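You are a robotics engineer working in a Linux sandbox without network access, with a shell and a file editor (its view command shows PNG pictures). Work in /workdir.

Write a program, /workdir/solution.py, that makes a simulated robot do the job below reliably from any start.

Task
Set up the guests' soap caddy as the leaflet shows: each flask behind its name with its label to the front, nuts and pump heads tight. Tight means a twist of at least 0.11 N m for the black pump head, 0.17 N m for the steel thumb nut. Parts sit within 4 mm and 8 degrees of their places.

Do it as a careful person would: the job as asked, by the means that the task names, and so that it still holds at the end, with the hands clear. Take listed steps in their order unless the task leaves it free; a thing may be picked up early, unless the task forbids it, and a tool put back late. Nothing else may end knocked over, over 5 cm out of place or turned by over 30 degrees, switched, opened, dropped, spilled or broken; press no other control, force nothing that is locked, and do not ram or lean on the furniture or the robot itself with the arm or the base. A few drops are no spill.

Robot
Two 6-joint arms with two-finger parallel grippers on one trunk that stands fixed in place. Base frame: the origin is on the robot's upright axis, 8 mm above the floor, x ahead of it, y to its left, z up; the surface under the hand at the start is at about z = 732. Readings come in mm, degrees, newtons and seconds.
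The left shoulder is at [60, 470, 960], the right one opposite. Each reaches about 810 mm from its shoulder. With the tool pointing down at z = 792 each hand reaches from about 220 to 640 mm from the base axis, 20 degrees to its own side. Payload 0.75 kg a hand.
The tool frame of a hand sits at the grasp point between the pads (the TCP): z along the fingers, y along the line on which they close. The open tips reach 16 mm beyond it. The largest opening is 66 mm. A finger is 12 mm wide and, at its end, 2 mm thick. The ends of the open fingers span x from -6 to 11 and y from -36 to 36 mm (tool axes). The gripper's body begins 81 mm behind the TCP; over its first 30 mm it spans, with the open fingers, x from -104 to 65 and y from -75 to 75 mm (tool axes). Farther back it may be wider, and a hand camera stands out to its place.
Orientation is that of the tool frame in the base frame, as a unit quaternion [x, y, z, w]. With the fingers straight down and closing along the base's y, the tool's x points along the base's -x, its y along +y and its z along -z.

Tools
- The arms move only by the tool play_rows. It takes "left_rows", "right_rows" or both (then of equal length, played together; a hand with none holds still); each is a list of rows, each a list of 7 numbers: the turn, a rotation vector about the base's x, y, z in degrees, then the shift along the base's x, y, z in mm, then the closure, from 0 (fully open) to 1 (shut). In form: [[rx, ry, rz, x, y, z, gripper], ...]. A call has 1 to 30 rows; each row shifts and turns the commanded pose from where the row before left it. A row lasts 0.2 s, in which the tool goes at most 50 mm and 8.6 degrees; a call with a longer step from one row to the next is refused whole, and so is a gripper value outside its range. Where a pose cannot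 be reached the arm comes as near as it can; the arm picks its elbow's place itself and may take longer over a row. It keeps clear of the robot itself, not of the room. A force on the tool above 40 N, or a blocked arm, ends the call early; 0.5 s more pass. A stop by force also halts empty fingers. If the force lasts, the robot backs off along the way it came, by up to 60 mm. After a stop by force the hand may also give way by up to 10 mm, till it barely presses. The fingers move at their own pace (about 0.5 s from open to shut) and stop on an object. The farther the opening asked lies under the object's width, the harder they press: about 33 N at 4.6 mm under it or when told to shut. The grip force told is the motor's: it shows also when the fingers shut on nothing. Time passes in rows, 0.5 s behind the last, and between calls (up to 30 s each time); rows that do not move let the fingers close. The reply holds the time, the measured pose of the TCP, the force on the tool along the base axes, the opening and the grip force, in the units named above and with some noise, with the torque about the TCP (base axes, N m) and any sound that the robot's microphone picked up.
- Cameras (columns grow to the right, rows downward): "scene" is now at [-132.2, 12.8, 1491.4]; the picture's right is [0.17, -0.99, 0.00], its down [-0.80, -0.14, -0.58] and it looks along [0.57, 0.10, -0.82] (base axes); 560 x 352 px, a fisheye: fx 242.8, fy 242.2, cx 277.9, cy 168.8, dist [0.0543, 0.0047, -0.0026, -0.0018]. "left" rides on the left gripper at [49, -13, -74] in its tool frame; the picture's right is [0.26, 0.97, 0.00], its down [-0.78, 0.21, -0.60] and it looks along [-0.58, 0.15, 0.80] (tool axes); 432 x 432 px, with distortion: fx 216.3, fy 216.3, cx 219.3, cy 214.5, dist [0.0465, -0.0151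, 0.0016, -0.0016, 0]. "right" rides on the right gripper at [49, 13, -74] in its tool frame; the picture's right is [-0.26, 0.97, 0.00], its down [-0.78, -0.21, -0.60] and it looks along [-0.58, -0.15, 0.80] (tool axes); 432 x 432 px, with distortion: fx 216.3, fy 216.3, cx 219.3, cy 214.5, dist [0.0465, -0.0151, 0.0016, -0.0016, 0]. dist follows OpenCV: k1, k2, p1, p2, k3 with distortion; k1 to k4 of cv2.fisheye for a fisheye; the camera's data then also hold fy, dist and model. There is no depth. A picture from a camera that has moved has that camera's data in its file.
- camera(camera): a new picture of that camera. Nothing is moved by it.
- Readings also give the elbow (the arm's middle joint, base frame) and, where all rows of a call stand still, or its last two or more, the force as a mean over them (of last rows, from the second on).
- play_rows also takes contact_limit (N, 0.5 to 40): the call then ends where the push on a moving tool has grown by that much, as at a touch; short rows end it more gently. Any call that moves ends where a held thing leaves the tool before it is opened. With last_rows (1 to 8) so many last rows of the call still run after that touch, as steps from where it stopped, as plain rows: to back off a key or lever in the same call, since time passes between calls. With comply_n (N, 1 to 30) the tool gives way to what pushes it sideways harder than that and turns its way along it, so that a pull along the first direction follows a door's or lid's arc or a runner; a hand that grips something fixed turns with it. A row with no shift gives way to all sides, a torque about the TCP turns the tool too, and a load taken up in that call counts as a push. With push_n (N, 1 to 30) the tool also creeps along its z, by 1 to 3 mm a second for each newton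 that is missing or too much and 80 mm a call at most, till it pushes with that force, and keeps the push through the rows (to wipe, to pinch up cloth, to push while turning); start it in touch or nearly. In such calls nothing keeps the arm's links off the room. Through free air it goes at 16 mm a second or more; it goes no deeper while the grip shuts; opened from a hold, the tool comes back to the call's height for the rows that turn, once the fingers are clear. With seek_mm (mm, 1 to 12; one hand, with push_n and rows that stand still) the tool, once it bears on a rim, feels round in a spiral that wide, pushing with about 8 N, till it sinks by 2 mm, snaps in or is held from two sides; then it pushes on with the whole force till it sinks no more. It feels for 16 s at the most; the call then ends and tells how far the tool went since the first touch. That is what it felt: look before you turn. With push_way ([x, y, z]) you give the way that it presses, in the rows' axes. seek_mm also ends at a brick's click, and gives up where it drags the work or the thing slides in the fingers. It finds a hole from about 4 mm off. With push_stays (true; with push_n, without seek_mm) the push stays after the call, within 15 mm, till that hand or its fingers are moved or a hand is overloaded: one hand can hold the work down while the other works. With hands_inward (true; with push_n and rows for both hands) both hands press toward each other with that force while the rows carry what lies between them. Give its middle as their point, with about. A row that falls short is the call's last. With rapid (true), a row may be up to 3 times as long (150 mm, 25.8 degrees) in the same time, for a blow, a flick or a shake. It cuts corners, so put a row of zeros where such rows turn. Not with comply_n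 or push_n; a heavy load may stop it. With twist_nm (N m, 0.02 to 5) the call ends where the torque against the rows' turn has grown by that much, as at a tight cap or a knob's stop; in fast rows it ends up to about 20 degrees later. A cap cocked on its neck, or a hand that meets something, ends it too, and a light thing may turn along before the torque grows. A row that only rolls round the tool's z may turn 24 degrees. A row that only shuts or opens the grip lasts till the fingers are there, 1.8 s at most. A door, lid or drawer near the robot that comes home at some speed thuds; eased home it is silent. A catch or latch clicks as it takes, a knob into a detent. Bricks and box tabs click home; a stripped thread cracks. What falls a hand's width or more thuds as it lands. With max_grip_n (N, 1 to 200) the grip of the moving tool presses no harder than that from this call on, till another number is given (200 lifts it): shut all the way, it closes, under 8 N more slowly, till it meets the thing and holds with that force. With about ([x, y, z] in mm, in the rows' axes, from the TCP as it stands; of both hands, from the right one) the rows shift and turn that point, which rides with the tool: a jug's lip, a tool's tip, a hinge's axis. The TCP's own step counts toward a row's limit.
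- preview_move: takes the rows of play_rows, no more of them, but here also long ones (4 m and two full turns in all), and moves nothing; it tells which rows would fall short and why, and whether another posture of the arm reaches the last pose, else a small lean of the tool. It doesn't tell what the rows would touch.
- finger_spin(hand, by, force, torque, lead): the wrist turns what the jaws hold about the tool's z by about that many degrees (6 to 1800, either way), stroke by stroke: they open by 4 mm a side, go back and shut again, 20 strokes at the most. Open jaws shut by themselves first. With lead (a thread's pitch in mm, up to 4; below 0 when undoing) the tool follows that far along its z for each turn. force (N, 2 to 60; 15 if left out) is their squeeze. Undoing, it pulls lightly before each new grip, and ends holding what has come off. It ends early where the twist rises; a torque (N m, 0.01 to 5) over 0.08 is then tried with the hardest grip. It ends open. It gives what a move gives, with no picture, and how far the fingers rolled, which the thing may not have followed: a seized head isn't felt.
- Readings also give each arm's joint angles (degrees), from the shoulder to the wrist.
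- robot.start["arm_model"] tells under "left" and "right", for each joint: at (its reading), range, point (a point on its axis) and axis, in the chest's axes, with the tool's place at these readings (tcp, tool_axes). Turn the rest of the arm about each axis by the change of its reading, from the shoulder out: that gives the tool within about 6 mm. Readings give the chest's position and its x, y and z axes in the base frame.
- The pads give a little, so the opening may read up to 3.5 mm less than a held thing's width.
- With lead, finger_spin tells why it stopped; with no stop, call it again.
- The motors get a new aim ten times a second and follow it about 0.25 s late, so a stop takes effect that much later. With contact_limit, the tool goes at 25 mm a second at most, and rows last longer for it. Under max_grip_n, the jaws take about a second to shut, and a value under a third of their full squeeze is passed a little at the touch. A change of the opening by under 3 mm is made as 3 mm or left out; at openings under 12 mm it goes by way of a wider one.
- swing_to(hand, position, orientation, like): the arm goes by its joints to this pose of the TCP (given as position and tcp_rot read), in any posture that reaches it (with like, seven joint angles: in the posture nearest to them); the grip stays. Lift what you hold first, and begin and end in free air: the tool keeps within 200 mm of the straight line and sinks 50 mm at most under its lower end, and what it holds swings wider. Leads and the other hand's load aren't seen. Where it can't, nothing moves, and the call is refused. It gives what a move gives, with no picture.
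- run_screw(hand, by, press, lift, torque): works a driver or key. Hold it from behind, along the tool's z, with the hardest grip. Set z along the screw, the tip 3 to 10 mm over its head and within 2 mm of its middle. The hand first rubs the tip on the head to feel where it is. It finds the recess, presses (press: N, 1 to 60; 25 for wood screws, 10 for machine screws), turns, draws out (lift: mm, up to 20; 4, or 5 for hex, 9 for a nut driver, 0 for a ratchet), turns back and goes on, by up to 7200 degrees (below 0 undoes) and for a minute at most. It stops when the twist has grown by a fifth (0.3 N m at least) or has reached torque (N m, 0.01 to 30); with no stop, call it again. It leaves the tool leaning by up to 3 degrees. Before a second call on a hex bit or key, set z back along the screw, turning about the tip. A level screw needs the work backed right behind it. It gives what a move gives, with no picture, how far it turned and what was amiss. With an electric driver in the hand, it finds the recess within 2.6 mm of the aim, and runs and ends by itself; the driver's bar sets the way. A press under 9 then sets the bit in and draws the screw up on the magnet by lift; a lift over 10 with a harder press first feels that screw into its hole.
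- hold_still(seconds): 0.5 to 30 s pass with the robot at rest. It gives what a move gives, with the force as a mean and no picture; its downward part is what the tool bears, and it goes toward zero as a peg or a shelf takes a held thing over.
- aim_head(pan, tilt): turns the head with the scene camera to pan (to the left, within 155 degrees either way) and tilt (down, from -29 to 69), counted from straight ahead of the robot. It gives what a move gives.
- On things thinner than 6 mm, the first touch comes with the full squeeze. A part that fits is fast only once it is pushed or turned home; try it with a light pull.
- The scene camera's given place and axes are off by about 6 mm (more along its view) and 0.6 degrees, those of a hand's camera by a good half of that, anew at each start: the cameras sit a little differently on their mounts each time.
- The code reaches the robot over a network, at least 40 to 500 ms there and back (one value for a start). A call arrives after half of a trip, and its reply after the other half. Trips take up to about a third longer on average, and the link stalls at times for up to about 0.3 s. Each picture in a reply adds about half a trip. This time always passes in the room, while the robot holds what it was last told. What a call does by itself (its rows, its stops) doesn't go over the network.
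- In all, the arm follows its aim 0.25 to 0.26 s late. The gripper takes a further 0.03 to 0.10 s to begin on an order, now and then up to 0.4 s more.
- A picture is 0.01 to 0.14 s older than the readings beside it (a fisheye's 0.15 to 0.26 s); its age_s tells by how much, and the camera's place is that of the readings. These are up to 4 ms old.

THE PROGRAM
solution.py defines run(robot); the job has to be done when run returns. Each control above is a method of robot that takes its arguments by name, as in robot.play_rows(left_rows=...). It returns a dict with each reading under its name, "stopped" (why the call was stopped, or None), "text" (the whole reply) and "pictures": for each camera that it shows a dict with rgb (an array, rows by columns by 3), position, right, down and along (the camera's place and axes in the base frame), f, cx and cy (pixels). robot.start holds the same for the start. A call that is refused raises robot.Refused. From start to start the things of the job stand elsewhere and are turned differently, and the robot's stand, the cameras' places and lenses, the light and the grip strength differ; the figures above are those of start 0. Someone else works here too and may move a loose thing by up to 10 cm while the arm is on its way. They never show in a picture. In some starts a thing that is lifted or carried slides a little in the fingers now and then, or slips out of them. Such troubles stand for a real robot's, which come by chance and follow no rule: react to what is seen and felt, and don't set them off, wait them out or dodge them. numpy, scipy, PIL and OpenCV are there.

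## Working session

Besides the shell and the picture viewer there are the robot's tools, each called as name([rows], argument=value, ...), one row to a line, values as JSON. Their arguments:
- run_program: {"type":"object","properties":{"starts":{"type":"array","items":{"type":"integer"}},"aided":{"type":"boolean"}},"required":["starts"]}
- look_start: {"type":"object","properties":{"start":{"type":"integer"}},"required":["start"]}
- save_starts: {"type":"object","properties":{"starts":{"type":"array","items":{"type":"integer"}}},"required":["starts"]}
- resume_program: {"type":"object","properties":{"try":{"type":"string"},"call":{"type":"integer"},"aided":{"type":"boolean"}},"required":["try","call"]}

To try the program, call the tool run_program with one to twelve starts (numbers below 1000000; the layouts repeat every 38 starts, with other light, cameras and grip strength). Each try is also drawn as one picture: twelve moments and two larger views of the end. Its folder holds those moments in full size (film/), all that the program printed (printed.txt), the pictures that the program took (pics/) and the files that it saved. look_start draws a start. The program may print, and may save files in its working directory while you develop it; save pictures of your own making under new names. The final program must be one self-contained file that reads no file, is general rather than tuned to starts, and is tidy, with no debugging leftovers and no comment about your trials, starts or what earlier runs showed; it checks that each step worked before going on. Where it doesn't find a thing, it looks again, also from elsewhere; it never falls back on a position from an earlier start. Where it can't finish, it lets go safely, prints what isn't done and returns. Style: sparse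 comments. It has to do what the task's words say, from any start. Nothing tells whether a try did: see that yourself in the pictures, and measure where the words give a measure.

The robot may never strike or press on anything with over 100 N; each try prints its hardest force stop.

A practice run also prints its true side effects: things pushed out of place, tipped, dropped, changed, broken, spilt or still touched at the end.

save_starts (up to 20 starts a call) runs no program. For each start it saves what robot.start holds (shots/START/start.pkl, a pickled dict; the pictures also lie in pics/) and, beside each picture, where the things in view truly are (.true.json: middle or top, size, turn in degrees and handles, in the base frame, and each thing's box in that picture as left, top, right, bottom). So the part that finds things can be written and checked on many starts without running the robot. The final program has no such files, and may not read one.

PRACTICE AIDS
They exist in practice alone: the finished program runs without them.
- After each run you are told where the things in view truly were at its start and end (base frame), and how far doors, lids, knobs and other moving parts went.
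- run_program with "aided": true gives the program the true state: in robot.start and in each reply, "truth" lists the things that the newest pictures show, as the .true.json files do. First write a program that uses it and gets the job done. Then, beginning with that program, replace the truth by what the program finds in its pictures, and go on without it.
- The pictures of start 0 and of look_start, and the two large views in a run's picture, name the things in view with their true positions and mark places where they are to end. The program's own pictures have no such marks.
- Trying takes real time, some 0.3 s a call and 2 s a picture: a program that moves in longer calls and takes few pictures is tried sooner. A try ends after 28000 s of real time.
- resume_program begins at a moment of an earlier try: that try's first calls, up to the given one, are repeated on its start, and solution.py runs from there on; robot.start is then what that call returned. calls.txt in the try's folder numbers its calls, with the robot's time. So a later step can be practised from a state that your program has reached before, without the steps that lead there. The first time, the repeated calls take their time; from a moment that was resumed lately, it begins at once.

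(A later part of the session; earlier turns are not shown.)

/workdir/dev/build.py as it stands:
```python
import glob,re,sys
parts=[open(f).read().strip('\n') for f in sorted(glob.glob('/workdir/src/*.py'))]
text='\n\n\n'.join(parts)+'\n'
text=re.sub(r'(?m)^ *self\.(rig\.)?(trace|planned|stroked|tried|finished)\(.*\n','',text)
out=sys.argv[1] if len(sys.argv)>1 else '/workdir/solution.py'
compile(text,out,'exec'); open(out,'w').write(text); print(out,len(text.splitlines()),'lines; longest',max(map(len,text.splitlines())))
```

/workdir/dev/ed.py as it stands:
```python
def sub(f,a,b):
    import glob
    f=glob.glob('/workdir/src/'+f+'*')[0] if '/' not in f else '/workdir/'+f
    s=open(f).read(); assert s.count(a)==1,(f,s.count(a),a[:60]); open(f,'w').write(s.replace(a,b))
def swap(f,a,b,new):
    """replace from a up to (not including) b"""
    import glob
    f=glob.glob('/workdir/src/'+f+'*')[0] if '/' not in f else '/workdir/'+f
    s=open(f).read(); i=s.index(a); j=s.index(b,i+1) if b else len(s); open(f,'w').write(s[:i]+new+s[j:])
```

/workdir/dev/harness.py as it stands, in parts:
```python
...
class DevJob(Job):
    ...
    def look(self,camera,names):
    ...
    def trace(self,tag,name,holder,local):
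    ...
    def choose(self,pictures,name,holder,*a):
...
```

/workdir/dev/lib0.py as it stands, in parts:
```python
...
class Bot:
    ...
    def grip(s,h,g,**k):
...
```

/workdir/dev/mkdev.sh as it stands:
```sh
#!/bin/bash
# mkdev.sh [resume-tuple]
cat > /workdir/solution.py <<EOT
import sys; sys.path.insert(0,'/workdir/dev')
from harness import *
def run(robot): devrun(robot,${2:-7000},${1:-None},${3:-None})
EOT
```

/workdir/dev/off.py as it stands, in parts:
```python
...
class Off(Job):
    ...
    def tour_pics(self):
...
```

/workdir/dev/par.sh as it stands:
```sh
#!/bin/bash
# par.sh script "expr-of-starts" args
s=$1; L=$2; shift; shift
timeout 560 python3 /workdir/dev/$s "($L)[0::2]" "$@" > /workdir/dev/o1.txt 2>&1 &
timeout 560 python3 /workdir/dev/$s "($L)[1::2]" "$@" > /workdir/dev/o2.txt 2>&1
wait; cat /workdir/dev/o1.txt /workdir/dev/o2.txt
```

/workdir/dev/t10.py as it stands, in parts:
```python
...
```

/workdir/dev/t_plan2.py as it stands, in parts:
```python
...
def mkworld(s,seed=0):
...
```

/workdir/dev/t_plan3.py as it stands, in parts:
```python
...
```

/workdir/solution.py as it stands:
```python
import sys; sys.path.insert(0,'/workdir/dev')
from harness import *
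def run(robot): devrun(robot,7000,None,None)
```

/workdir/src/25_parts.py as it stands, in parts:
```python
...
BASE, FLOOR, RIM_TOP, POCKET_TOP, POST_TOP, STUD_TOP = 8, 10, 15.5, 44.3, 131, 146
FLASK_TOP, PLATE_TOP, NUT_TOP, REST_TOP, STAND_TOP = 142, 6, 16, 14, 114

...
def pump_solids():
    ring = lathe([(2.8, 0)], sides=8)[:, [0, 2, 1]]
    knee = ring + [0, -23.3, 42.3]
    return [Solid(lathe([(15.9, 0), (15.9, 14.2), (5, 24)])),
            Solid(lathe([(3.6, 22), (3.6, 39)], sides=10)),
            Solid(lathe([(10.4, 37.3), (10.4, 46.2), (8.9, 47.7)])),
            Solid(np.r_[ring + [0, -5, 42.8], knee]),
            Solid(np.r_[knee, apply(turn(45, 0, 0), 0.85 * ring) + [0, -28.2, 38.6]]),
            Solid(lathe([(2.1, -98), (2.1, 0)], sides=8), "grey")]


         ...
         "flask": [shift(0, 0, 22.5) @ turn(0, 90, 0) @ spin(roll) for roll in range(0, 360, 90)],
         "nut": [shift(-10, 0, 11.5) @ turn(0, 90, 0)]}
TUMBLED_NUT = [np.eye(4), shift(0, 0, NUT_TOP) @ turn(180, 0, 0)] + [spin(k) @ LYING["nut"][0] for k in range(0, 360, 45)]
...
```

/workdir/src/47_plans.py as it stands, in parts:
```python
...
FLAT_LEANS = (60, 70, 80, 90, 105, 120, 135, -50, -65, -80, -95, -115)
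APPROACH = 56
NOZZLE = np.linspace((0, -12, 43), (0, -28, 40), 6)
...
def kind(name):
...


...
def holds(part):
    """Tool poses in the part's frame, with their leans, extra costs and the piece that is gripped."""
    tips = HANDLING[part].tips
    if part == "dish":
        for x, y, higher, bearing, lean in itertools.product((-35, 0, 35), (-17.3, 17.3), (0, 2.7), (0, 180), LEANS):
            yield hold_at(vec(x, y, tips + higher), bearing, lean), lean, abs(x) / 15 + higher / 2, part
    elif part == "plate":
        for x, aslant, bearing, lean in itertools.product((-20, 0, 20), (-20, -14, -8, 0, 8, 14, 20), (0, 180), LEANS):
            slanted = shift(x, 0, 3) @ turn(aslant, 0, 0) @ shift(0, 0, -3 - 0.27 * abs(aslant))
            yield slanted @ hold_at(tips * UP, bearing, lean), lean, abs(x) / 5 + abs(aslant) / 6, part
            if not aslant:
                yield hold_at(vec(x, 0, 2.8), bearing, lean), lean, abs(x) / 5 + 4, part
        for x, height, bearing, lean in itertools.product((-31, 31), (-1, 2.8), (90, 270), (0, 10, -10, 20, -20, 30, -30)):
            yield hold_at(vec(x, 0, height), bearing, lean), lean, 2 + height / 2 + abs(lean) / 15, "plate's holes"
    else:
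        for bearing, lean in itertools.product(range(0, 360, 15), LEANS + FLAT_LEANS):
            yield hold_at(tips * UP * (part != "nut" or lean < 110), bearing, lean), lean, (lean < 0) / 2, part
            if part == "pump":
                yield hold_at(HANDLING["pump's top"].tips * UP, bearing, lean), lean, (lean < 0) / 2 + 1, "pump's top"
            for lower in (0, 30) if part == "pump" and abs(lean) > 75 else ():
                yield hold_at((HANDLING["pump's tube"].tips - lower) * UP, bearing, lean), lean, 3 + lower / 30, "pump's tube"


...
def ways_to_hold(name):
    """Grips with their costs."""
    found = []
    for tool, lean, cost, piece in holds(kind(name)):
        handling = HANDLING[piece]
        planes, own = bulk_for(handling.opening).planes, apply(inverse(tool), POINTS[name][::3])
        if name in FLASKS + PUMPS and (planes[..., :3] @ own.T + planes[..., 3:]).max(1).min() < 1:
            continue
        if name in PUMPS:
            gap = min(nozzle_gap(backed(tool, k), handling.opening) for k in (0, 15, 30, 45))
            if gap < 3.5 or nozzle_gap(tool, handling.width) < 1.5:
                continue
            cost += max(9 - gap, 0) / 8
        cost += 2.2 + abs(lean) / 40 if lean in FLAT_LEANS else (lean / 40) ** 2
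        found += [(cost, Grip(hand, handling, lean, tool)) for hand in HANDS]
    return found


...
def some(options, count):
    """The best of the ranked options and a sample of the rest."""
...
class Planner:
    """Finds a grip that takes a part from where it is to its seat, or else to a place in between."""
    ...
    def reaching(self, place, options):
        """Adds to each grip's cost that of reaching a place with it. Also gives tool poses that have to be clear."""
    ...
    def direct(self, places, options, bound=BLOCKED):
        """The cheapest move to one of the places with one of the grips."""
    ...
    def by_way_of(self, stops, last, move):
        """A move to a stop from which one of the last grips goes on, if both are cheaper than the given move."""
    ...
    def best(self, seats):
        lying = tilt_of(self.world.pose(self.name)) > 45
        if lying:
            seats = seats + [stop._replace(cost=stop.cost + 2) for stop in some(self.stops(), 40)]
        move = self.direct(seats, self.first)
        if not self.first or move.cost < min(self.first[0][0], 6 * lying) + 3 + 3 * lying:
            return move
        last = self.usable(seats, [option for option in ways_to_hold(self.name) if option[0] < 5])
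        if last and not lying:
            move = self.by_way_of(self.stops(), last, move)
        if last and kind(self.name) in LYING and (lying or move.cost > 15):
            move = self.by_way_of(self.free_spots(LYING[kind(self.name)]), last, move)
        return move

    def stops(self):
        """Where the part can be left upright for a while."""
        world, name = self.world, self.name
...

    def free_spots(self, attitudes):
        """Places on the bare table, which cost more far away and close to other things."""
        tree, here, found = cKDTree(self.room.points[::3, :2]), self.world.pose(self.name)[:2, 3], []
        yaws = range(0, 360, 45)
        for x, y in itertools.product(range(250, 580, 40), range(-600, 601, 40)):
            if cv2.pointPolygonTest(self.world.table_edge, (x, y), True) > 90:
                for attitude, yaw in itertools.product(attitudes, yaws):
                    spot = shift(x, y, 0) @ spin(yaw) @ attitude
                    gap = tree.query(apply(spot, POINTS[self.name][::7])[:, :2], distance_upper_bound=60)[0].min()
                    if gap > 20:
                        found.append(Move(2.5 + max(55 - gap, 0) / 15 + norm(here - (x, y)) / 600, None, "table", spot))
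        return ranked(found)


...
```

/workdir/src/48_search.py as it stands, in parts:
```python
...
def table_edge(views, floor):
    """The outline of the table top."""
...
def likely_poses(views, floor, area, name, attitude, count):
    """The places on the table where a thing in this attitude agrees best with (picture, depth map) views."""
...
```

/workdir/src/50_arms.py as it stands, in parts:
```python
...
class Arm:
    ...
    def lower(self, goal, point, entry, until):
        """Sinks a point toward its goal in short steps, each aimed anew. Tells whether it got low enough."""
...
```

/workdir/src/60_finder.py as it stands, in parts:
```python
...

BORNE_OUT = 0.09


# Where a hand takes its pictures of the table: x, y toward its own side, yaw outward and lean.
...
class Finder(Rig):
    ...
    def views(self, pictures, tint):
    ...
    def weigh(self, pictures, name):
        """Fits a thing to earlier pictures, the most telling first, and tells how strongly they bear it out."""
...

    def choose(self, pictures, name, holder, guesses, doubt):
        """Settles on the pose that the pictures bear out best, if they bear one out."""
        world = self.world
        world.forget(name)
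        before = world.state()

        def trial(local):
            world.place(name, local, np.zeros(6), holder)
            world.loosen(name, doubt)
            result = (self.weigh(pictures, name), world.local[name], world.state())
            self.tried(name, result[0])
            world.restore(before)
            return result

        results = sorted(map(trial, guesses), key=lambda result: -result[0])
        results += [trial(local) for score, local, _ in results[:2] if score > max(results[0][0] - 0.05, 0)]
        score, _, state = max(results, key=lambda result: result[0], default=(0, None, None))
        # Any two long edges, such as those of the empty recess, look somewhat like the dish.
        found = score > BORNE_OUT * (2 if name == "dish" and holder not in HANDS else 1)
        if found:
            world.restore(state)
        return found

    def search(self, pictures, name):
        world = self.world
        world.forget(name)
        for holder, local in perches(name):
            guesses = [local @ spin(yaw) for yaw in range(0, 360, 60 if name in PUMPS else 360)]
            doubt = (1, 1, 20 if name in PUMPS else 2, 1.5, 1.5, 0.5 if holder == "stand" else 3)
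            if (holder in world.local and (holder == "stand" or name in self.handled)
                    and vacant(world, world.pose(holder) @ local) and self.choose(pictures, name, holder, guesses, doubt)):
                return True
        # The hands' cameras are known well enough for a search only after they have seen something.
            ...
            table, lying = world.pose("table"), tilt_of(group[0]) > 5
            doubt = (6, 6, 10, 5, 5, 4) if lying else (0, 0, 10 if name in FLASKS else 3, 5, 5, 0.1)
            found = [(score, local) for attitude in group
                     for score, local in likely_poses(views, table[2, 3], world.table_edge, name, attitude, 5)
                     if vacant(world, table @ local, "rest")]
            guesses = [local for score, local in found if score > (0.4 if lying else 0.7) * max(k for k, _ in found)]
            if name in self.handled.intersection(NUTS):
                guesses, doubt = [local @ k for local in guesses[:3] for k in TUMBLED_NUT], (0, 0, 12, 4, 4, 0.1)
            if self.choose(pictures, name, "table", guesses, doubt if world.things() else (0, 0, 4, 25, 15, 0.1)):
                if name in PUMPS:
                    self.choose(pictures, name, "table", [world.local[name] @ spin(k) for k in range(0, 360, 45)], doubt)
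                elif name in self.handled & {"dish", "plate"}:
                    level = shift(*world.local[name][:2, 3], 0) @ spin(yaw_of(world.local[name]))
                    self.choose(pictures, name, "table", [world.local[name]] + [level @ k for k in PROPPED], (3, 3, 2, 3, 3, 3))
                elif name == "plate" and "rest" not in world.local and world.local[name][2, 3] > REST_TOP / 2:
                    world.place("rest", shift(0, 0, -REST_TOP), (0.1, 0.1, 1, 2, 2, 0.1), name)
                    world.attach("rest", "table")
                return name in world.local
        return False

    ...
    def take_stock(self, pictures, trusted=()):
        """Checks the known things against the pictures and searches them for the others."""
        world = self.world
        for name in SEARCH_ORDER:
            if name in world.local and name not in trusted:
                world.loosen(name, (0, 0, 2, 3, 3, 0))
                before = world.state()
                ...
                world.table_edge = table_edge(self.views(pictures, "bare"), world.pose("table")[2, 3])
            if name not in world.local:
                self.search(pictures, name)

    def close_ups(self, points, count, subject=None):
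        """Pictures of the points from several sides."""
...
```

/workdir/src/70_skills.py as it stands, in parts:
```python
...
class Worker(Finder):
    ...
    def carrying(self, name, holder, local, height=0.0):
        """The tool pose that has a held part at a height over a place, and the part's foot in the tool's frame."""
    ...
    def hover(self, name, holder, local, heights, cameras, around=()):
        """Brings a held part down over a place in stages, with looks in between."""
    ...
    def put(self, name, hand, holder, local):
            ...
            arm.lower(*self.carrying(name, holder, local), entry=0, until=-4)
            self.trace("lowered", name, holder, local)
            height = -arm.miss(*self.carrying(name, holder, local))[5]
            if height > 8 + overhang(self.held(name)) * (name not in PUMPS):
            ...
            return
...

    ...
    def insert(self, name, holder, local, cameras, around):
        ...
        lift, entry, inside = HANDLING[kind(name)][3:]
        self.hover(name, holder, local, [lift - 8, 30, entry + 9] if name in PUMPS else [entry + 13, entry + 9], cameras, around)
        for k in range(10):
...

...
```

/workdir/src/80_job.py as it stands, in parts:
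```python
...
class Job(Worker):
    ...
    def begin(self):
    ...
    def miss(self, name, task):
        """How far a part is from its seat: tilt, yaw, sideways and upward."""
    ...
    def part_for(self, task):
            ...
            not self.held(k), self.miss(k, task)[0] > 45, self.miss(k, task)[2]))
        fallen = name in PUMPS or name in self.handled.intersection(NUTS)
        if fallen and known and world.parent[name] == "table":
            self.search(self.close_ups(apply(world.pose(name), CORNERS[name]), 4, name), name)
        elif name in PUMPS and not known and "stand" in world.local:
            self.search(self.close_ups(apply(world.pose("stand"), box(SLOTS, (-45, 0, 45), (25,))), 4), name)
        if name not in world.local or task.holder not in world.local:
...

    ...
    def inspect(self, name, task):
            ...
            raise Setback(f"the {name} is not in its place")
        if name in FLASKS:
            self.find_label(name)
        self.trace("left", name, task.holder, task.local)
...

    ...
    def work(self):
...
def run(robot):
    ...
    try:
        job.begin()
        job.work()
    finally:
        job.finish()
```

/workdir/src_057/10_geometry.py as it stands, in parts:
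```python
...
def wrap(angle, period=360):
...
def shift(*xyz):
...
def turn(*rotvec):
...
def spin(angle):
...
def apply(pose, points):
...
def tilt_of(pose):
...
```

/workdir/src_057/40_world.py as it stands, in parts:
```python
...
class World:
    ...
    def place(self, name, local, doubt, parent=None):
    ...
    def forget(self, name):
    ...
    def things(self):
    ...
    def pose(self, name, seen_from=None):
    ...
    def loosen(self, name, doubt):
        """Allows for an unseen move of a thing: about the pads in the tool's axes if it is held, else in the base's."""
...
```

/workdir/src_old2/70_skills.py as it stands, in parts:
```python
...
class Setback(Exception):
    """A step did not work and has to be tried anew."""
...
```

```bash
cd /workdir/dev; cat > e5.py <<'E'
from ed import *
sub('60','''    def choose(self, pictures, name, holder, guesses, doubt):''','''    def choose(self, pictures, name, holder, guesses, doubt, least=BORNE_OUT):''')
sub('60','''found = score > BORNE_OUT * (2''','''found = score > least * (2''')
sub('60','''    def search(self, pictures, name):
''','''    def search(self, pictures, name, least=BORNE_OUT):
''')
sub('60','''doubt if world.things() else (0, 0, 4, 25, 15, 0.1)):
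                if name in PUMPS:
                    self.choose(pictures, name, "table", [world.local[name] @ spin(k) for k in range(0, 360, 45)], doubt)
''','''doubt if world.things() else (0, 0, 4, 25, 15, 0.1), least):
                if name in PUMPS:
                    rolled = [world.local[name] @ spin(k) for k in range(0, 360, 45)]
                    self.choose(pictures, name, "table", rolled, doubt, least)
''')
sub('60','''            if name not in world.local:
                self.search(pictures, name)
''','''            if name not in world.local:
                self.search(pictures, name, FROM_AFAR.get(kind(name), BORNE_OUT) if name in self.handled else BORNE_OUT)
''')
sub('60','''BORNE_OUT = 0.09

''','''BORNE_OUT = 0.09
# How well the pictures of the whole table have to show a fallen part to warrant a closer look.
FROM_AFAR = {"nut": 0.14, "pump": 0.03}''')
sub('80','''        fallen = name in PUMPS or name in self.handled.intersection(NUTS)
        if fallen and known and world.parent[name] == "table":
            self.search(self.close_ups(apply(world.pose(name), CORNERS[name]), 4, name), name)
        elif name in PUMPS and not known and "stand" in world.local:
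''','''        if world.parent.get(name) == "table" and (name in PUMPS or name in self.handled.intersection(NUTS)):
            pictures = self.close_ups(apply(world.pose(name), CORNERS[name]), 4, name)
            self.search(pictures, name, BORNE_OUT / 2 if name in NUTS else BORNE_OUT)
        if name in PUMPS and name not in world.local and "stand" in world.local:
''')
sub('50','''            if name in FLASKS:
                self.world.note_label''','''            if name in FLASKS and self.world.parent.get("plate") != "caddy":
                self.world.note_label''')
sub('47','''            move = self.by_way_of(self.free_spots(LYING[kind(self.name)]), last, move)
        return move
''','''            move = self.by_way_of(self.free_spots(LYING[kind(self.name)]), last, move)
        if lying and not move.grip and kind(self.name) in LYING:
            move = self.direct(some(self.free_spots(LYING[kind(self.name)]), 150), self.first)
        return move
''')
E
python3 e5.py; cat t_plan2.py; timeout 550 ./par.sh t_plan3.py "range(0,16)" nut | cut -c1-250
```

```text
from core import *
from lay import layout
def mkworld(s,seed=0):
    w=World(); L=layout(s); P=true_poses([t for t in L if not t['tilt']]); z=P['caddy'][2,3]; w.local['table']=shift(0,0,z); rng=np.random.default_rng(s+seed)
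    for h in HANDS: w.offsets[h]=rng.normal(size=6)*ARM_DOUBT[:6]; w.read(h,park_pose(h))
    if 'stand' in P: P['stand']=P['stand']
    for k,p in P.items(): w.place(k,shift(0,0,-z)@p,(.05,.05,2,4,4,.1),'table')
    for k in PUMPS:
        if k in P and 'stand' in P: w.attach(k,'stand')
    w.table_edge=np.float32([[130,-700],[130,700],[900,700],[900,-700]]).reshape(-1,1,2)
    return w
class J(Job):
    def __init__(self,w): self.world=w; self.done={}; self.setbacks=Counter(); self.turned={}; self.grips={}
def simulate(w,only=None,verbose=False):
    j=J(w); out=[]
    for step in STEPS:
        while waiting:=[t for t in step if t.title not in j.done]:
            task=min(waiting,key=j.precedence); names=[k for k in task.parts if k not in j.done.values()]; known=[k for k in names if k in w.local]
            name=min(known,key=lambda k:j.miss(k,task)[2]) if known else names[0]; txt=[]; worst=0
            if known and (not only or kind(name) in only):
                for _ in range(4):
                    pl=Planner(w,name); m=pl.best(seats_of(task))
                    if not m.grip: txt.append(f'NONE{len(pl.first)}'); worst=99; break
                    txt.append(f'{m.grip.hand[0]}{m.grip.lean}w{m.grip.handling.width:.0f}{m.holder[0]}/{m.cost:.0f}'); w.place(name,m.local,np.ones(6),m.holder); worst=max(worst,m.cost)
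                    if m.final: break
                else: txt.append('LOOP'); worst=99
            w.place(name,task.local,np.ones(6),task.holder)
            if kind(name) in THREADS and (not only or kind(name) in only):
                options=[(c,g._replace(tool=raised(g.tool,1.5))) for c,g in ways_to_hold(name) if 0<=g.lean<55]; A=[]
                for yaw in (0,100,220) if name in PUMPS else (0,):
                    w.place(name,task.local@shift(0,0,-6)@spin(yaw),np.ones(6),task.holder); g,a=best_stroke(w,name,options,700); A.append(a)
                txt.append(f'S{g.hand[0]}{g.lean}:{min(A):.0f}'); worst=max(worst,99*(min(A)<40))
                w.place(name,task.local@shift(0,0,-6),np.ones(6),task.holder)
            if worst>7 or verbose: out.append(task.title.replace('pump head on the ','P')[:5]+' '+','.join(txt))
            j.done[task.title]=name
    return out
if __name__=='__main__':
    for s in eval(sys.argv[1]):
        t0=time.time(); w=mkworld(s); p=w.pose('plate')[:2,3]; out=simulate(w,sys.argv[2:])
        if out: print(s,s%38,p.round(),' | '.join(out),f'{time.time()-t0:.0f}s',flush=True)
0 drip   | teal   | pink   | orang  | lock   | right NONE12,Sl30:128 | left  r-80w23c/5,Sr0:242 | Poran  | Ppink  | Pteal  4s
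2 drip   | orang  | pink   | teal   | lock   | left  r45w23t/8,l38w23c/2,Sl0:242 | right NONE0,Sl20:128 | Pteal  | Ppink  | Poran  1s
4 drip   | orang  | pink   | teal   | lock   | left  NONE13,Sl0:242 | right r-38w23c/1,Sr0:242 | Pteal  | Ppink  | Poran  4s
6 drip   | orang  | pink   | teal   | lock   | left  NONE10,Sl20:142 | right r-38w23c/1,Sr20:112 | Pteal  | Ppink  | Poran  4s
8 drip   | orang  | pink   | teal   | lock   | left  r80w23c/7,Sl20:120 | right NONE0,Sr0:242 | Pteal  | Ppink  | Poran  1s
10 drip   | orang  | pink   | teal   | lock   | left  NONE6,Sl0:242 | right r90w23c/4,Sr0:242 | Pteal  | Ppink  | Poran  4s
12 drip   | orang  | pink   | teal   | lock   | left  r135w23t/12,r45w23c/2,Sl20:120 | right r52w23c/3,Sr0:242 | Pteal  | Ppink  | Poran  4s
14 drip   | orang  | pink   | teal   | lock   | left  NONE0,Sl0:242 | right r90w23c/8,Sr20:128 | Pteal  | Ppink  | Poran  1s
1 drip   | orang  | pink   | teal   | lock   | left  r135w23t/12,r-38w23c/1,Sr30:142 | right r-65w23c/5,Sr0:242 | Pteal  | Ppink  | Poran  4s
3 drip   | orang  | pink   | teal   | lock   | left  l-38w23c/2,Sl0:242 | right r135w23t/12,l-38w23c/1,Sl30:112 | Pteal  | Ppink  | Poran  4s
5 drip   | orang  | pink   | teal   | lock   | left  NONE0,Sl30:105 | right Sr0:242 | Pteal  | Ppink  | Poran  0s
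7 drip   | orang  | pink   | teal   | lock   | left  NONE0,Sl0:242 | right Sl38:82 | Pteal  | Ppink  | Poran  0s
9 drip   | teal   | pink   | orang  | lock   | right NONE3,Sl0:242 | left  Sr0:242 | Poran  | Ppink  | Pteal  4s
11 drip   | orang  | pink   | teal   | lock   | left  NONE0,Sl0:242 | right r52w23c/7,Sl45:105 | Pteal  | Ppink  | Poran  1s
13 drip   | orang  | pink   | teal   | lock   | left  r52w23c/3,Sl0:242 | right NONE12,Sr0:242 | Pteal  | Ppink  | Poran  4s
15 drip   | orang  | pink   | teal   | lock   | left  NONE12,Sl0:242 | right r-38w23c/2,Sr30:98 | Pteal  | Ppink  | Poran  4s
```

```bash
cd /workdir/dev; cat > e6.py <<'E'
from ed import *
sub('47','''itertools.product(range(0, 360, 15), LEANS + FLAT_LEANS):''','''itertools.product(range(0, 360, 15), LEANS + FLAT_LEANS + UPTURNED_LEANS * (part == "nut")):''')
sub('47','''APPROACH = 56''','''UPTURNED_LEANS = (128, -135, -142)
APPROACH = 56''')
sub('47','''cost += 2.2 + abs(lean) / 40 if lean in FLAT_LEANS else (lean / 40) ** 2''','''cost += (lean / 40) ** 2 if lean in LEANS else 2.2 + abs(lean) / 40''')
E
python3 e6.py; timeout 550 ./par.sh t_plan3.py "range(0,24)" nut | sed -e 's/drip.*lock *|//' -e 's/| P.*//' | cut -c1-250
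```

```text
0  right NONE12,Sl30:128 | left  r-80w23c/5,Sr0:242 
2  left  r45w23t/8,l38w23c/2,Sl0:242 | right NONE0,Sl20:128 
4  left  NONE13,Sl0:242 | right r-38w23c/1,Sr0:242 
6  left  NONE10,Sl20:142 | right r-38w23c/1,Sr20:112 
8  left  r80w23c/7,Sl20:120 | right NONE0,Sr0:242 
10  left  NONE6,Sl0:242 | right r90w23c/4,Sr0:242 
12  left  r135w23t/12,r45w23c/2,Sl20:120 | right r52w23c/3,Sr0:242 
14  left  NONE0,Sl0:242 | right r90w23c/8,Sr20:128 
16  left  NONE5,Sl0:242 | right r-80w23c/6,Sr10:150 
18  left  r105w23t/9,l-38w23c/1,Sl10:150 | right r135w23t/12,r-38w23c/1,Sr30:120 
20  left  r135w23t/17,l-38w23c/1,Sl0:242 | right r90w23c/7,Sl30:112 
22  left  r70w23t/8,l-38w23c/1,Sl0:242 | right NONE10,Sr30:112 
1  left  r135w23t/12,r-38w23c/1,Sr30:142 | right r-65w23c/5,Sr0:242 
3  left  l-38w23c/2,Sl0:242 | right r135w23t/12,l-38w23c/1,Sl30:112 
5  left  NONE0,Sl30:105 | right Sr0:242 
7  left  NONE0,Sl0:242 | right Sl38:82 
9  right NONE3,Sl0:242 | left  Sr0:242 
11  left  NONE0,Sl0:242 | right r52w23c/7,Sl45:105 
13  left  r52w23c/3,Sl0:242 | right NONE12,Sr0:242 
15  left  NONE12,Sl0:242 | right r-38w23c/2,Sr30:98 
17  left  NONE5,Sl0:242 | right r-135w23t/11,r-38w23c/1,Sr0:242 
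19  left  NONE7,Sl38:105 | right r-65w23c/5,Sr0:242 
21  left  NONE7,Sl30:112 | right r-80w23c/5,Sr0:242 
23  left  r52w23c/5,Sl0:242 | right NONE9,Sr20:142 
```

```bash
cd /workdir/dev; sed -i 's/(part != "nut" or lean < 110)/(part != "nut" or abs(lean) < 110)/' ../src/47_plans.py; cat > t14.py <<'E'
from t_plan2 import *
for s in eval(sys.argv[1]):
    w=mkworld(s); rng=np.random.default_rng(s); k=NUTS[0]; p=w.local[k][:3,3]
    for n,t in zip(['dish',*FLASKS,'plate'],[t for st in STEPS for t in st]): w.place(n,t.local,np.ones(6),t.holder)
    w.place(k,shift(p)@spin(rng.uniform(0,360))@TUMBLED_NUT[1],np.ones(6),'table')
    pl=Planner(w,k); print(s,p,Counter((g.hand,g.lean) for c,g in pl.first))
    S=pl.free_spots(LYING['nut']); C=np.array([pl.reaching(st,pl.first)[0] for st in S]) if pl.first else np.zeros((1,1))+1e3; print('  spots',len(S),'reachable',(C<1e3).sum(), 'direct',pl.direct(S,pl.first).cost)
E
timeout 500 python3 t14.py "range(0,8)"
```

```text
0 [ 313. -194.    0.] Counter({('right', -142): 14, ('right', 135): 11, ('right', -135): 10, ('left', 135): 1})
  spots 1714 reachable 11035 direct 10.348396516513047
1 [ 363. -293.    0.] Counter({('right', -142): 9, ('right', -135): 8, ('right', 135): 4})
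  spots 1748 reachable 3648 direct 1000.0
2 [355. -84.  -1.] Counter()
  spots 1774 reachable 0 direct 1000.0
3 [324. -74.   0.] Counter({('right', -142): 16, ('right', -135): 12, ('right', 135): 9, ('left', -142): 8, ('left', -135): 5, ('left', 135): 2})
  spots 1743 reachable 15617 direct 15.557198756257133
4 [ 304. -217.    0.] Counter({('right', -142): 14, ('right', -135): 12, ('right', 135): 9})
  spots 1737 reachable 5209 direct 1000.0
5 [ 319. -289.   -1.] Counter()
  spots 1766 reachable 0 direct 1000.0
6 [ 332. -142.    0.] Counter({('right', -142): 20, ('right', -135): 13, ('right', 135): 8, ('left', -142): 6, ('left', -135): 4, ('left', 135): 2})
  spots 1703 reachable 12362 direct 12.934145493975773
7 [430.  -8.  -1.] Counter()
  spots 1896 reachable 0 direct 1000.0
```

```bash
cd /workdir/dev; cat > e7.py <<'E'
from ed import *
sub('25','''"nut": [shift(-10, 0, 11.5) @ turn(0, 90, 0)]}''','''"nut": [shift(-10, 0, 11.5) @ turn(0, 90, 0) @ spin(roll) for roll in range(0, 360, 90)]}''')
sub('47','''(128, -135, -142)''','''(160, 180, -135, -142)''')
sub('47','''        if lying and not move.grip and kind(self.name) in LYING:
            move = self.direct(some(self.free_spots(LYING[kind(self.name)]), 150), self.first)
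''','''        if lying and not move.grip:
            here = self.world.pose(self.name, "table")
            roomy = [spot for spot in self.free_spots([shift(*-here[:2, 3], 0) @ here], 120) if norm(spot.local - here) > 50]
            move = self.direct(some(roomy, 150), self.first)
''')
sub('47','''    def free_spots(self, attitudes):''','''    def free_spots(self, attitudes, room=55):''')
sub('47','''distance_upper_bound=60)[0].min()''','''distance_upper_bound=room)[0].min()''')
sub('47','''max(55 - gap, 0) / 15''','''max(room - gap, 0) / 15''')
E
python3 e7.py; timeout 570 ./par.sh t_plan3.py "range(0,24)" nut | sed -e 's/drip.*lock *|//' -e 's/| P.*|//' | cut -c1-250
```

```text
0  right r135w23t/12,l45w23c/2,Sl30:128 | left  r-80w23c/5,Sr0:242  Pteal  4s
2  left  r45w23t/8,l38w23c/2,Sl0:242 | right r180w23t/10,r180w23t/10,r180w23t/10,r180w23t/10,LOOP,Sl20:128  Poran  18s
4  left  r135w23t/12,l-38w23c/2,Sl0:242 | right r-38w23c/1,Sr0:242  Poran  4s
6  left  r135w23t/12,l-38w23c/1,Sl20:142 | right r-38w23c/1,Sr20:112  Poran  4s
8  left  r80w23c/7,Sl20:120 | right r180w23t/19,r180w23t/10,r180w23t/10,r180w23t/10,LOOP,Sr0:242  Poran  15s
10  left  r-135w23t/13,l52w23c/2,Sl0:242 | right r90w23c/4,Sr0:242  Poran  4s
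12  left  r135w23t/12,r45w23c/2,Sl20:120 | right r52w23c/3,Sr0:242  Poran  4s
14  left  r180w23t/10,r180w23t/10,r180w23t/10,r180w23t/10,LOOP,Sl0:242 | right r90w23c/8,Sr20:128  Poran  17s
16  left  r135w23t/14,l-38w23c/3,Sl0:242 | right r-80w23c/6,Sr10:150  Poran  4s
18  left  r105w23t/9,l-38w23c/1,Sl10:150 | right r135w23t/12,r-38w23c/1,Sr30:120  Poran  7s
20  left  r135w23t/12,l-38w23c/1,Sl0:242 | right r90w23c/7,Sl30:112  Poran  4s
22  left  r70w23t/8,l-38w23c/1,Sl0:242 | right r-135w23t/13,r-38w23c/1,Sr30:112  Poran  7s
1  left  r135w23t/12,r45w23c/2,Sr30:142 | right r-65w23c/5,Sr0:242  Poran  4s
3  left  l-38w23c/2,Sl0:242 | right r135w23t/12,l-38w23c/1,Sl30:112  Poran  4s
5  left  r180w23t/10,r180w23t/10,r180w23t/10,r180w23t/10,LOOP,Sl30:105 | right Sr0:242  Poran  15s
7  left  r160w23t/20,r180w23t/10,r180w23t/10,r180w23t/10,LOOP,Sl0:242 | right Sl38:82  Poran  17s
9  right r180w23t/10,r135w23t/12,r-38w23c/1,Sl0:242 | left  Sr0:242  Pteal  8s
11  left  r180w23t/10,r180w23t/10,r180w23t/10,r180w23t/10,LOOP,Sl0:242 | right r52w23c/7,Sl45:105  Poran  17s
13  left  r52w23c/3,Sl0:242 | right r135w23t/12,r-38w23c/1,Sr0:242  Poran  4s
15  left  r-135w23t/14,l-38w23c/2,Sl0:242 | right r-38w23c/2,Sr30:98  Poran  4s
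17  left  r135w23t/13,r45w23c/2,Sl0:242 | right r-135w23t/11,r-38w23c/1,Sr0:242  Poran  8s
19  left  r-135w23t/13,r52w23c/2,Sl38:105 | right r-65w23c/5,Sr0:242  Poran  4s
21  left  r-135w23t/13,l45w23c/2,Sl30:112 | right r-80w23c/5,Sr0:242  Poran  4s
23  left  r52w23c/5,Sl0:242 | right r-135w23t/13,r45w23c/2,Sr20:142  Poran  4s
```

```bash
cd /workdir/dev; cat > e8.py <<'E'
from ed import *
swap('47','''        if lying and not move.grip:
''','''        return move

    def stops''','''        if not move.grip and self.name in NUTS and tilt_of(self.world.pose(self.name)) > 135:
            slanted = [(0, grip) for _, grip in ways_to_hold(self.name) if grip.lean == 135]
            move = self.by_way_of(self.free_spots(TUMBLED_NUT[1:2]), slanted, move)
''')
sub('47','''    def free_spots(self, attitudes, room=55):''','''    def free_spots(self, attitudes):''')
sub('47','''distance_upper_bound=room)[0].min()''','''distance_upper_bound=60)[0].min()''')
sub('47','''max(room - gap, 0) / 15''','''max(55 - gap, 0) / 15''')
E
python3 e8.py; timeout 570 ./par.sh t_plan3.py "[2,8,14,5,7,11,9,24,25,26,27,28]" nut | sed -e 's/drip.*lock *|//' -e 's/| P.*|//' | cut -c1-250
```

```text
2  left  r45w23t/8,l38w23c/2,Sl0:242 | right r180w23t/12,r135w23t/12,l-38w23c/1,Sl20:128  Poran  8s
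14  left  r180w23t/12,r135w23t/12,l-38w23c/1,Sl0:242 | right r90w23c/8,Sr20:128  Poran  8s
7  left  r160w23t/17,r180w23t/12,r135w23t/12,l-38w23c/1,Sl0:242 | right Sl38:82  Poran  13s
9  right r180w23t/11,r180w23t/11,r180w23t/11,r180w23t/11,LOOP,Sl0:242 | left  Sr0:242  Pteal  21s
25  left  r135w23t/12,l-38w23c/1,Sl30:120 | right r45w23c/2,Sr20:128  Poran  4s
27  left  r135w23t/13,l52w23c/2,Sl52:60 | right r-38w23c/2,Sr0:242  Poran  4s
8  left  r80w23c/7,Sl20:120 | right r160w23t/17,r-135w23t/20,r-38w23c/1,Sr0:242  Poran  7s
5  left  r180w23t/12,r135w23t/12,r45w23c/2,Sl30:105 | right Sr0:242  Poran  8s
11  left  r180w23t/12,r135w23t/12,l-38w23c/1,Sl0:242 | right r52w23c/7,Sl45:105  Poran  9s
24  left  r180w23t/12,r-135w23t/17,l45w23c/2,Sr30:120 | right r105w23t/17,r45w23c/2,Sr0:242  Poran  12s
26  left  r-135w23t/13,r52w23c/2,Sl38:120 | right r-95w23t/9,r-38w23c/1,Sr0:242  Poran  8s
28  left  r180w23t/12,r135w23t/12,l52w23c/2,Sl0:242 | right r-38w23c/3,Sr10:142  Poran  9s
```

```bash
cd /workdir/dev; cat > e9.py <<'E'
from ed import *
swap('70','''        self.hover(name, holder, local, [lift - 8, 30, entry + 9] if''','''            self.trace("lowered", name, holder, local)
            world.loosen("caddy"''','''        if name in PUMPS:
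            self.hover(name, holder, local, [lift - 4], cameras, around)
            tip = apply(world.local[name], -TUBE * UP)
            if not arm.lower(self.carrying(name, holder, local)[0], tip, entry + TUBE, entry + TUBE - 12):
                raise Setback(f"the tube of the {name} does not enter the neck")
        self.hover(name, holder, local, [30 if name in PUMPS else entry + 13, entry + 9], cameras, around)
        stalls = [entry, entry]
        for k in (0, 1, 2, 3, 4, 0, 5, 6, 7, 8, 9, 0):
            aside = apply(spin(137.5 * k), (np.sqrt(k) * (2 if name in FLASKS else 1.1), 0, 0))
            aim = shift(aside) @ local @ spin(0.4 * wrap(k, 3))
            # A nut sinks so little that the heights at which it has caught have to tell where the stud's top is.
            level = min(sorted(stalls)[-2] - entry, 3) * (name in NUTS)
            entered = arm.lower(*self.carrying(name, holder, aim), entry + level, inside + level)
            stalls.append(-arm.miss(*self.carrying(name, holder, aim))[5])
''')
sub('25','''REST_TOP, STAND_TOP = 142, 6, 16, 14, 114''','''REST_TOP, STAND_TOP, TUBE = 142, 6, 16, 14, 114, 98''')
sub('25','''(2.1, -98)''','''(2.1, -TUBE)''')
sub('80','''        job.begin()
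        job.work()
''','''        job.begin()
        job.work()
    except (Setback, robot.Refused) as setback:
        print(setback)
''')
E
python3 e9.py; grep -n "def insert" -A34 ../src/70_skills.py | head -60; tail -30 ../runs/063_start402/log.txt | cut -c1-200
```

```text
145:    def insert(self, name, holder, local, cameras, around):
146-        """Lowers a part into a seat. Where it catches, it is lifted and tried again a little to one side."""
147-        world, arm = self.world, self.arms[cameras[0]]
148-        lift, entry, inside = HANDLING[kind(name)][3:]
149-        if name in PUMPS:
150-            self.hover(name, holder, local, [lift - 4], cameras, around)
151-            tip = apply(world.local[name], -TUBE * UP)
152-            if not arm.lower(self.carrying(name, holder, local)[0], tip, entry + TUBE, entry + TUBE - 12):
153-                raise Setback(f"the tube of the {name} does not enter the neck")
154-        self.hover(name, holder, local, [30 if name in PUMPS else entry + 13, entry + 9], cameras, around)
155-        stalls = [entry, entry]
156-        for k in (0, 1, 2, 3, 4, 0, 5, 6, 7, 8, 9, 0):
157-            aside = apply(spin(137.5 * k), (np.sqrt(k) * (2 if name in FLASKS else 1.1), 0, 0))
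158-            aim = shift(aside) @ local @ spin(0.4 * wrap(k, 3))
159-            # A nut sinks so little that the heights at which it has caught have to tell where the stud's top is.
160-            level = min(sorted(stalls)[-2] - entry, 3) * (name in NUTS)
161-            entered = arm.lower(*self.carrying(name, holder, aim), entry + level, inside + level)
162-            stalls.append(-arm.miss(*self.carrying(name, holder, aim))[5])
163-            self.trace("lowered", name, holder, local)
164-            world.loosen("caddy", (0, 0, 0.4, 1, 1, 0))
165-            if entered and name == "plate":
166-                return self.shake_down(name, holder, aim)
167-            if entered:
168-                arm.seat(*self.carrying(name, holder, aim))
169-                self.check_load(name, cameras, around)
170-                self.trace("down", name, holder, local)
171-                if np.all(np.abs(step_between(local, world.pose(name, holder))[3:]) < (9, 9, 5)):
172-                    return
173-            arm.follow([self.carrying(name, holder, aim, entry + 13)[0]], pace=6)
174-            self.check_load(name, cameras, around)
175-            planner = Planner(world, name, self.held(name))
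176-            if not planner.direct([Move(0, None, holder, local, True)], planner.first).grip:
177-                raise Setback(f"the {name} has slid too far in the fingers")
178-        raise Setback(f"the {name} does not go into its place")
179-
#272 [799] scene plain
#273 [802] left plain
#274 [804] left plain
#275 [806] left plain
#276 [808] left plain
#277 [810] left plain
#278 [813] right plain
#279 [815] right plain
#280 [817] right plain
#281 [819] right plain
#282 [821] right plain
   choose first nut caddy [-0.05] False
   choose first nut caddy [-0.05] False
   choose first nut table [0.1, -0.08, -0.18, -0.12, -0.08, -0.03, -0.16, -0.06, -0.01, -0.09, -0.04, -0.29, -0.21, -0.21, -0.06, -0.16, -0.17, -0.16, -0.06, -0.2, 0.05, 0.02, 0.03, -0.07, 0.0, 0.07, 
   choose second nut caddy [-0.09] False
   choose second nut caddy [-0.05] False
   choose second nut table [-0.05, -0.27, -0.21, -0.17, -0.08, -0.16, -0.17, -0.17, -0.06, -0.21, 0.05, 0.0, -0.01, -0.07, 0.06, 0.14, 0.08, 0.02, 0.05, -0.04, 0.04, -0.11, -0.25, -0.19, -0.07, -0.18,
** CHECKPOINT 821 t 1735.7 cpu 242 recovered
#283 [824] right whole 0.47/278/4.8 | caddy 0.52/244/2.6 e[ -1.3   7.9 -12.5  -0.9] | stand 0.58/844/4.0 e[178.1   5.4 -10.   -0.9]
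#284 [827] right whole 0.52/798/2.0 | caddy 0.52/490/2.1 e[ -1.3   8.3 -12.4  -0.9] | stand 0.80/469/3.7 e[178.2   4.8  -9.9  -0.9]
#285 [831] left whole 0.71/1186/2.0 | caddy 0.62/199/0.8 e[ -1.3   8.3 -11.8  -0.9] | stand 0.72/428/2.9 e[178.2   4.7  -9.7  -0.9]
#286 [835] right whole 0.58/611/0.8 | caddy 0.63/353/0.6 e[ -1.3   8.3 -12.   -0.9] | stand 0.77/534/3.0 e[178.2   4.7 -10.   -0.9]
   choose first nut caddy [0.0] False
   choose first nut caddy [-0.14] False
   choose first nut table [0.07, -0.07, -0.1, -0.18, -0.02, -0.09, -0.04, 0.03, 0.01, -0.12, 0.12, 0.09, -0.12, -0.07, -0.02, -0.01, -0.03, -0.05, 0.0, -0.06, 0.02, 0.04, -0.07, -0.02, -0.03, -0.08, -
== [835] first nut left lean -30 w23 to caddy cost 1.1 [112.   25.2 143. ] -60 True
#287 [839] left whole 0.43/567/2.2 | caddy 0.36/397/2.3 e[ -1.3   8.2 -12.1  -0.9] | first  0.21/372/1.5 e[-86.1  61.4 791.6  -2.2]
Setback at the right thumb nut: the first nut is not where it was
Not done: left thumb nut, right thumb nut, pump head on the teal flask, pump head on the pink flask, pump head on the orange flask
** CHECKPOINT 846 t 1815.1 cpu 247 end
```

```bash
cd /workdir/runs; grep -E "DROP|Setback|^== .*nut" 063_start402/log.txt | cut -c1-150 | head -30; cd ../dev; python3 t10.py 063_start402 | cut -c1-200
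```

```text
Setback at the drip dish: the dish does not sit right
!! DROP orange flask from 83
Setback at the orange flask: injected drop
== [346] second nut left lean 10 w23 to caddy cost 0.1 [-112.    25.2  143. ] 60 True
!! DROP second nut from 239
Setback at the left thumb nut: injected drop
== [403] second nut left lean 0 w23 to caddy cost 0.0 [-112.    25.2  143. ] 0 True
Setback at the left thumb nut: the second nut is not where it was
== [447] second nut left lean 30 w23 to caddy cost 0.7 [112.   25.2 143. ] -30 True
Setback at the right thumb nut: the second nut is not where it was
== [490] second nut left lean 38 w23 to caddy cost 0.9 [112.   25.2 143. ] 150 True
Setback at the right thumb nut: the second nut is not where it was
== [534] second nut left lean 20 w23 to caddy cost 0.2 [-112.    25.2  143. ] 0 True
Setback at the left thumb nut: the second nut is not where it was
== [578] second nut left lean -10 w23 to caddy cost 0.6 [-112.    25.2  143. ] 0 True
Setback at the left thumb nut: the second nut is not where it was
Setback at the right thumb nut: the nut or its place is not to be seen
== [663] second nut right lean 38 w23 to caddy cost 0.9 [112.   25.2 143. ] 60 True
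Setback at the right thumb nut: the second nut is not where it was
== [710] second nut left lean -20 w23 to caddy cost 0.8 [-112.    25.2  143. ] 0 True
Setback at the left thumb nut: the second nut is not where it was
Setback at the left thumb nut: the nut or its place is not to be seen
== [779] first nut right lean 30 w23 to caddy cost 0.6 [112.   25.2 143. ] 0 True
!! DROP first nut from 163
Setback at the right thumb nut: injected drop
== [835] first nut left lean -30 w23 to caddy cost 1.1 [112.   25.2 143. ] -60 True
Setback at the right thumb nut: the first nut is not where it was
402 orange flask from 83 # 42 {(526, 356, 815, 0): 11, (456, 461, 815, 0): 11, (563, 137, 815, 0): 11}
402 second nut from 239 # 113 {(123, 34, 148, 180): 1, (331, -147, 752, 0): 6}
402 first nut from 163 # 272 {(275, -638, 753, 93): 11}
```

```bash
cd /workdir/dev; grep -E "CHECKPOINT" ../runs/063_start402/log.txt | tail -4; cat > t15.py <<'E'
from off import *
import core
j=Off(sys.argv[1],int(sys.argv[2])); name=sys.argv[3]; j.world.forget(name); P=j.tour_pics(); w=j.world
for k in SEARCH_ORDER:
    if k in w.local: w.loosen(k,(0,0,2,3,3,0)); j.weigh(P,k)
V=j.views(P,None); print([(np.round(t['centre'])) for t in j.T if 'nut' in t['name']])
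print([(round(float(s),2),l[:2,3]) for s,l in likely_poses(V,w.pose('table')[2,3],w.table_edge,name,np.eye(4),6)])
for t in [(-3,0,0,2.6),(-3,-4,0,2.6),(-4,-8,0,3.4)]:
    TINTS['knurl']=t
    print(t,[(round(float(s),2),l[:2,3]) for s,l in likely_poses(V,w.pose('table')[2,3],w.table_edge,name,np.eye(4),6)])
print(w.table_edge.reshape(-1,2).min(0),w.table_edge.reshape(-1,2).max(0))
E
timeout 200 python3 t15.py 063_start402 793 'first nut'; timeout 200 python3 t15.py 063_start414 472 'first nut'
```

```text
** CHECKPOINT 779 t 1650.8 cpu 224 recovered
** CHECKPOINT 793 t 1686.1 cpu 225 recover
** CHECKPOINT 821 t 1735.7 cpu 242 recovered
** CHECKPOINT 846 t 1815.1 cpu 247 end
[array([ 275., -638.,  753.])]
[(0.11, array([ 810., -246.])), (0.11, array([516., -33.])), (0.1, array([ 501., -141.])), (0.09, array([ 771., -237.])), (0.09, array([ 519., -315.])), (0.08, array([444., 204.]))]
(-3, 0, 0, 2.6) [(1.69, array([ 861., -207.])), (1.64, array([ 831., -390.])), (1.63, array([ 810., -228.])), (1.59, array([ 843., -324.])), (1.58, array([ 810., -390.])), (1.58, array([ 747., -381.]))]
(-3, -4, 0, 2.6) [(1.68, array([ 861., -207.])), (1.63, array([ 831., -390.])), (1.59, array([ 843., -324.])), (1.58, array([ 747., -381.])), (1.58, array([ 810., -390.])), (1.57, array([ 810., -228.]))]
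(-4, -8, 0, 3.4) [(1.66, array([ 861., -207.])), (1.63, array([ 828., -393.])), (1.59, array([ 843., -324.])), (1.59, array([ 762., -501.])), (1.58, array([ 747., -381.])), (1.58, array([ 468., -171.]))]
[ 174. -654.] [927. 771.]
[array([448., 141., 878.]), array([ 325., -176.,  746.])]
[(0.19, array([ 330., -177.])), (0.13, array([ 426., -192.])), (0.11, array([ 750., -255.])), (0.11, array([ 405., -186.])), (0.11, array([ 462., -183.])), (0.1, array([381., -84.]))]
(-3, 0, 0, 2.6) [(1.6, array([384., 144.])), (1.54, array([ 330., -186.])), (1.48, array([ 645., -297.])), (1.46, array([ 651., -264.])), (1.45, array([378., -87.])), (1.45, array([ 801., -219.]))]
(-3, -4, 0, 2.6) [(1.81, array([ 330., -183.])), (1.65, array([384., 144.])), (1.6, array([ 801., -216.])), (1.5, array([ 654., -258.])), (1.48, array([ 648., -294.])), (1.48, array([378., -87.]))]
(-4, -8, 0, 3.4) [(1.99, array([ 330., -183.])), (1.68, array([384., 144.])), (1.63, array([ 801., -216.])), (1.5, array([ 654., -258.])), (1.5, array([ 645., -297.])), (1.48, array([378., -87.]))]
[ 156. -654.] [873. 777.]
```

```bash
cd /workdir/dev; echo "{416:['nut','nut'],418:['flask','plate','pump'],419:['flask','flask','nut'],420:['dish','plate','nut','pump'],422:['nut']}" > drops.txt; ./mkdev.sh; python3 build.py /tmp/sol.py; cp -r ../src ../src_064
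```

```text
/tmp/sol.py 2191 lines; longest 137
```

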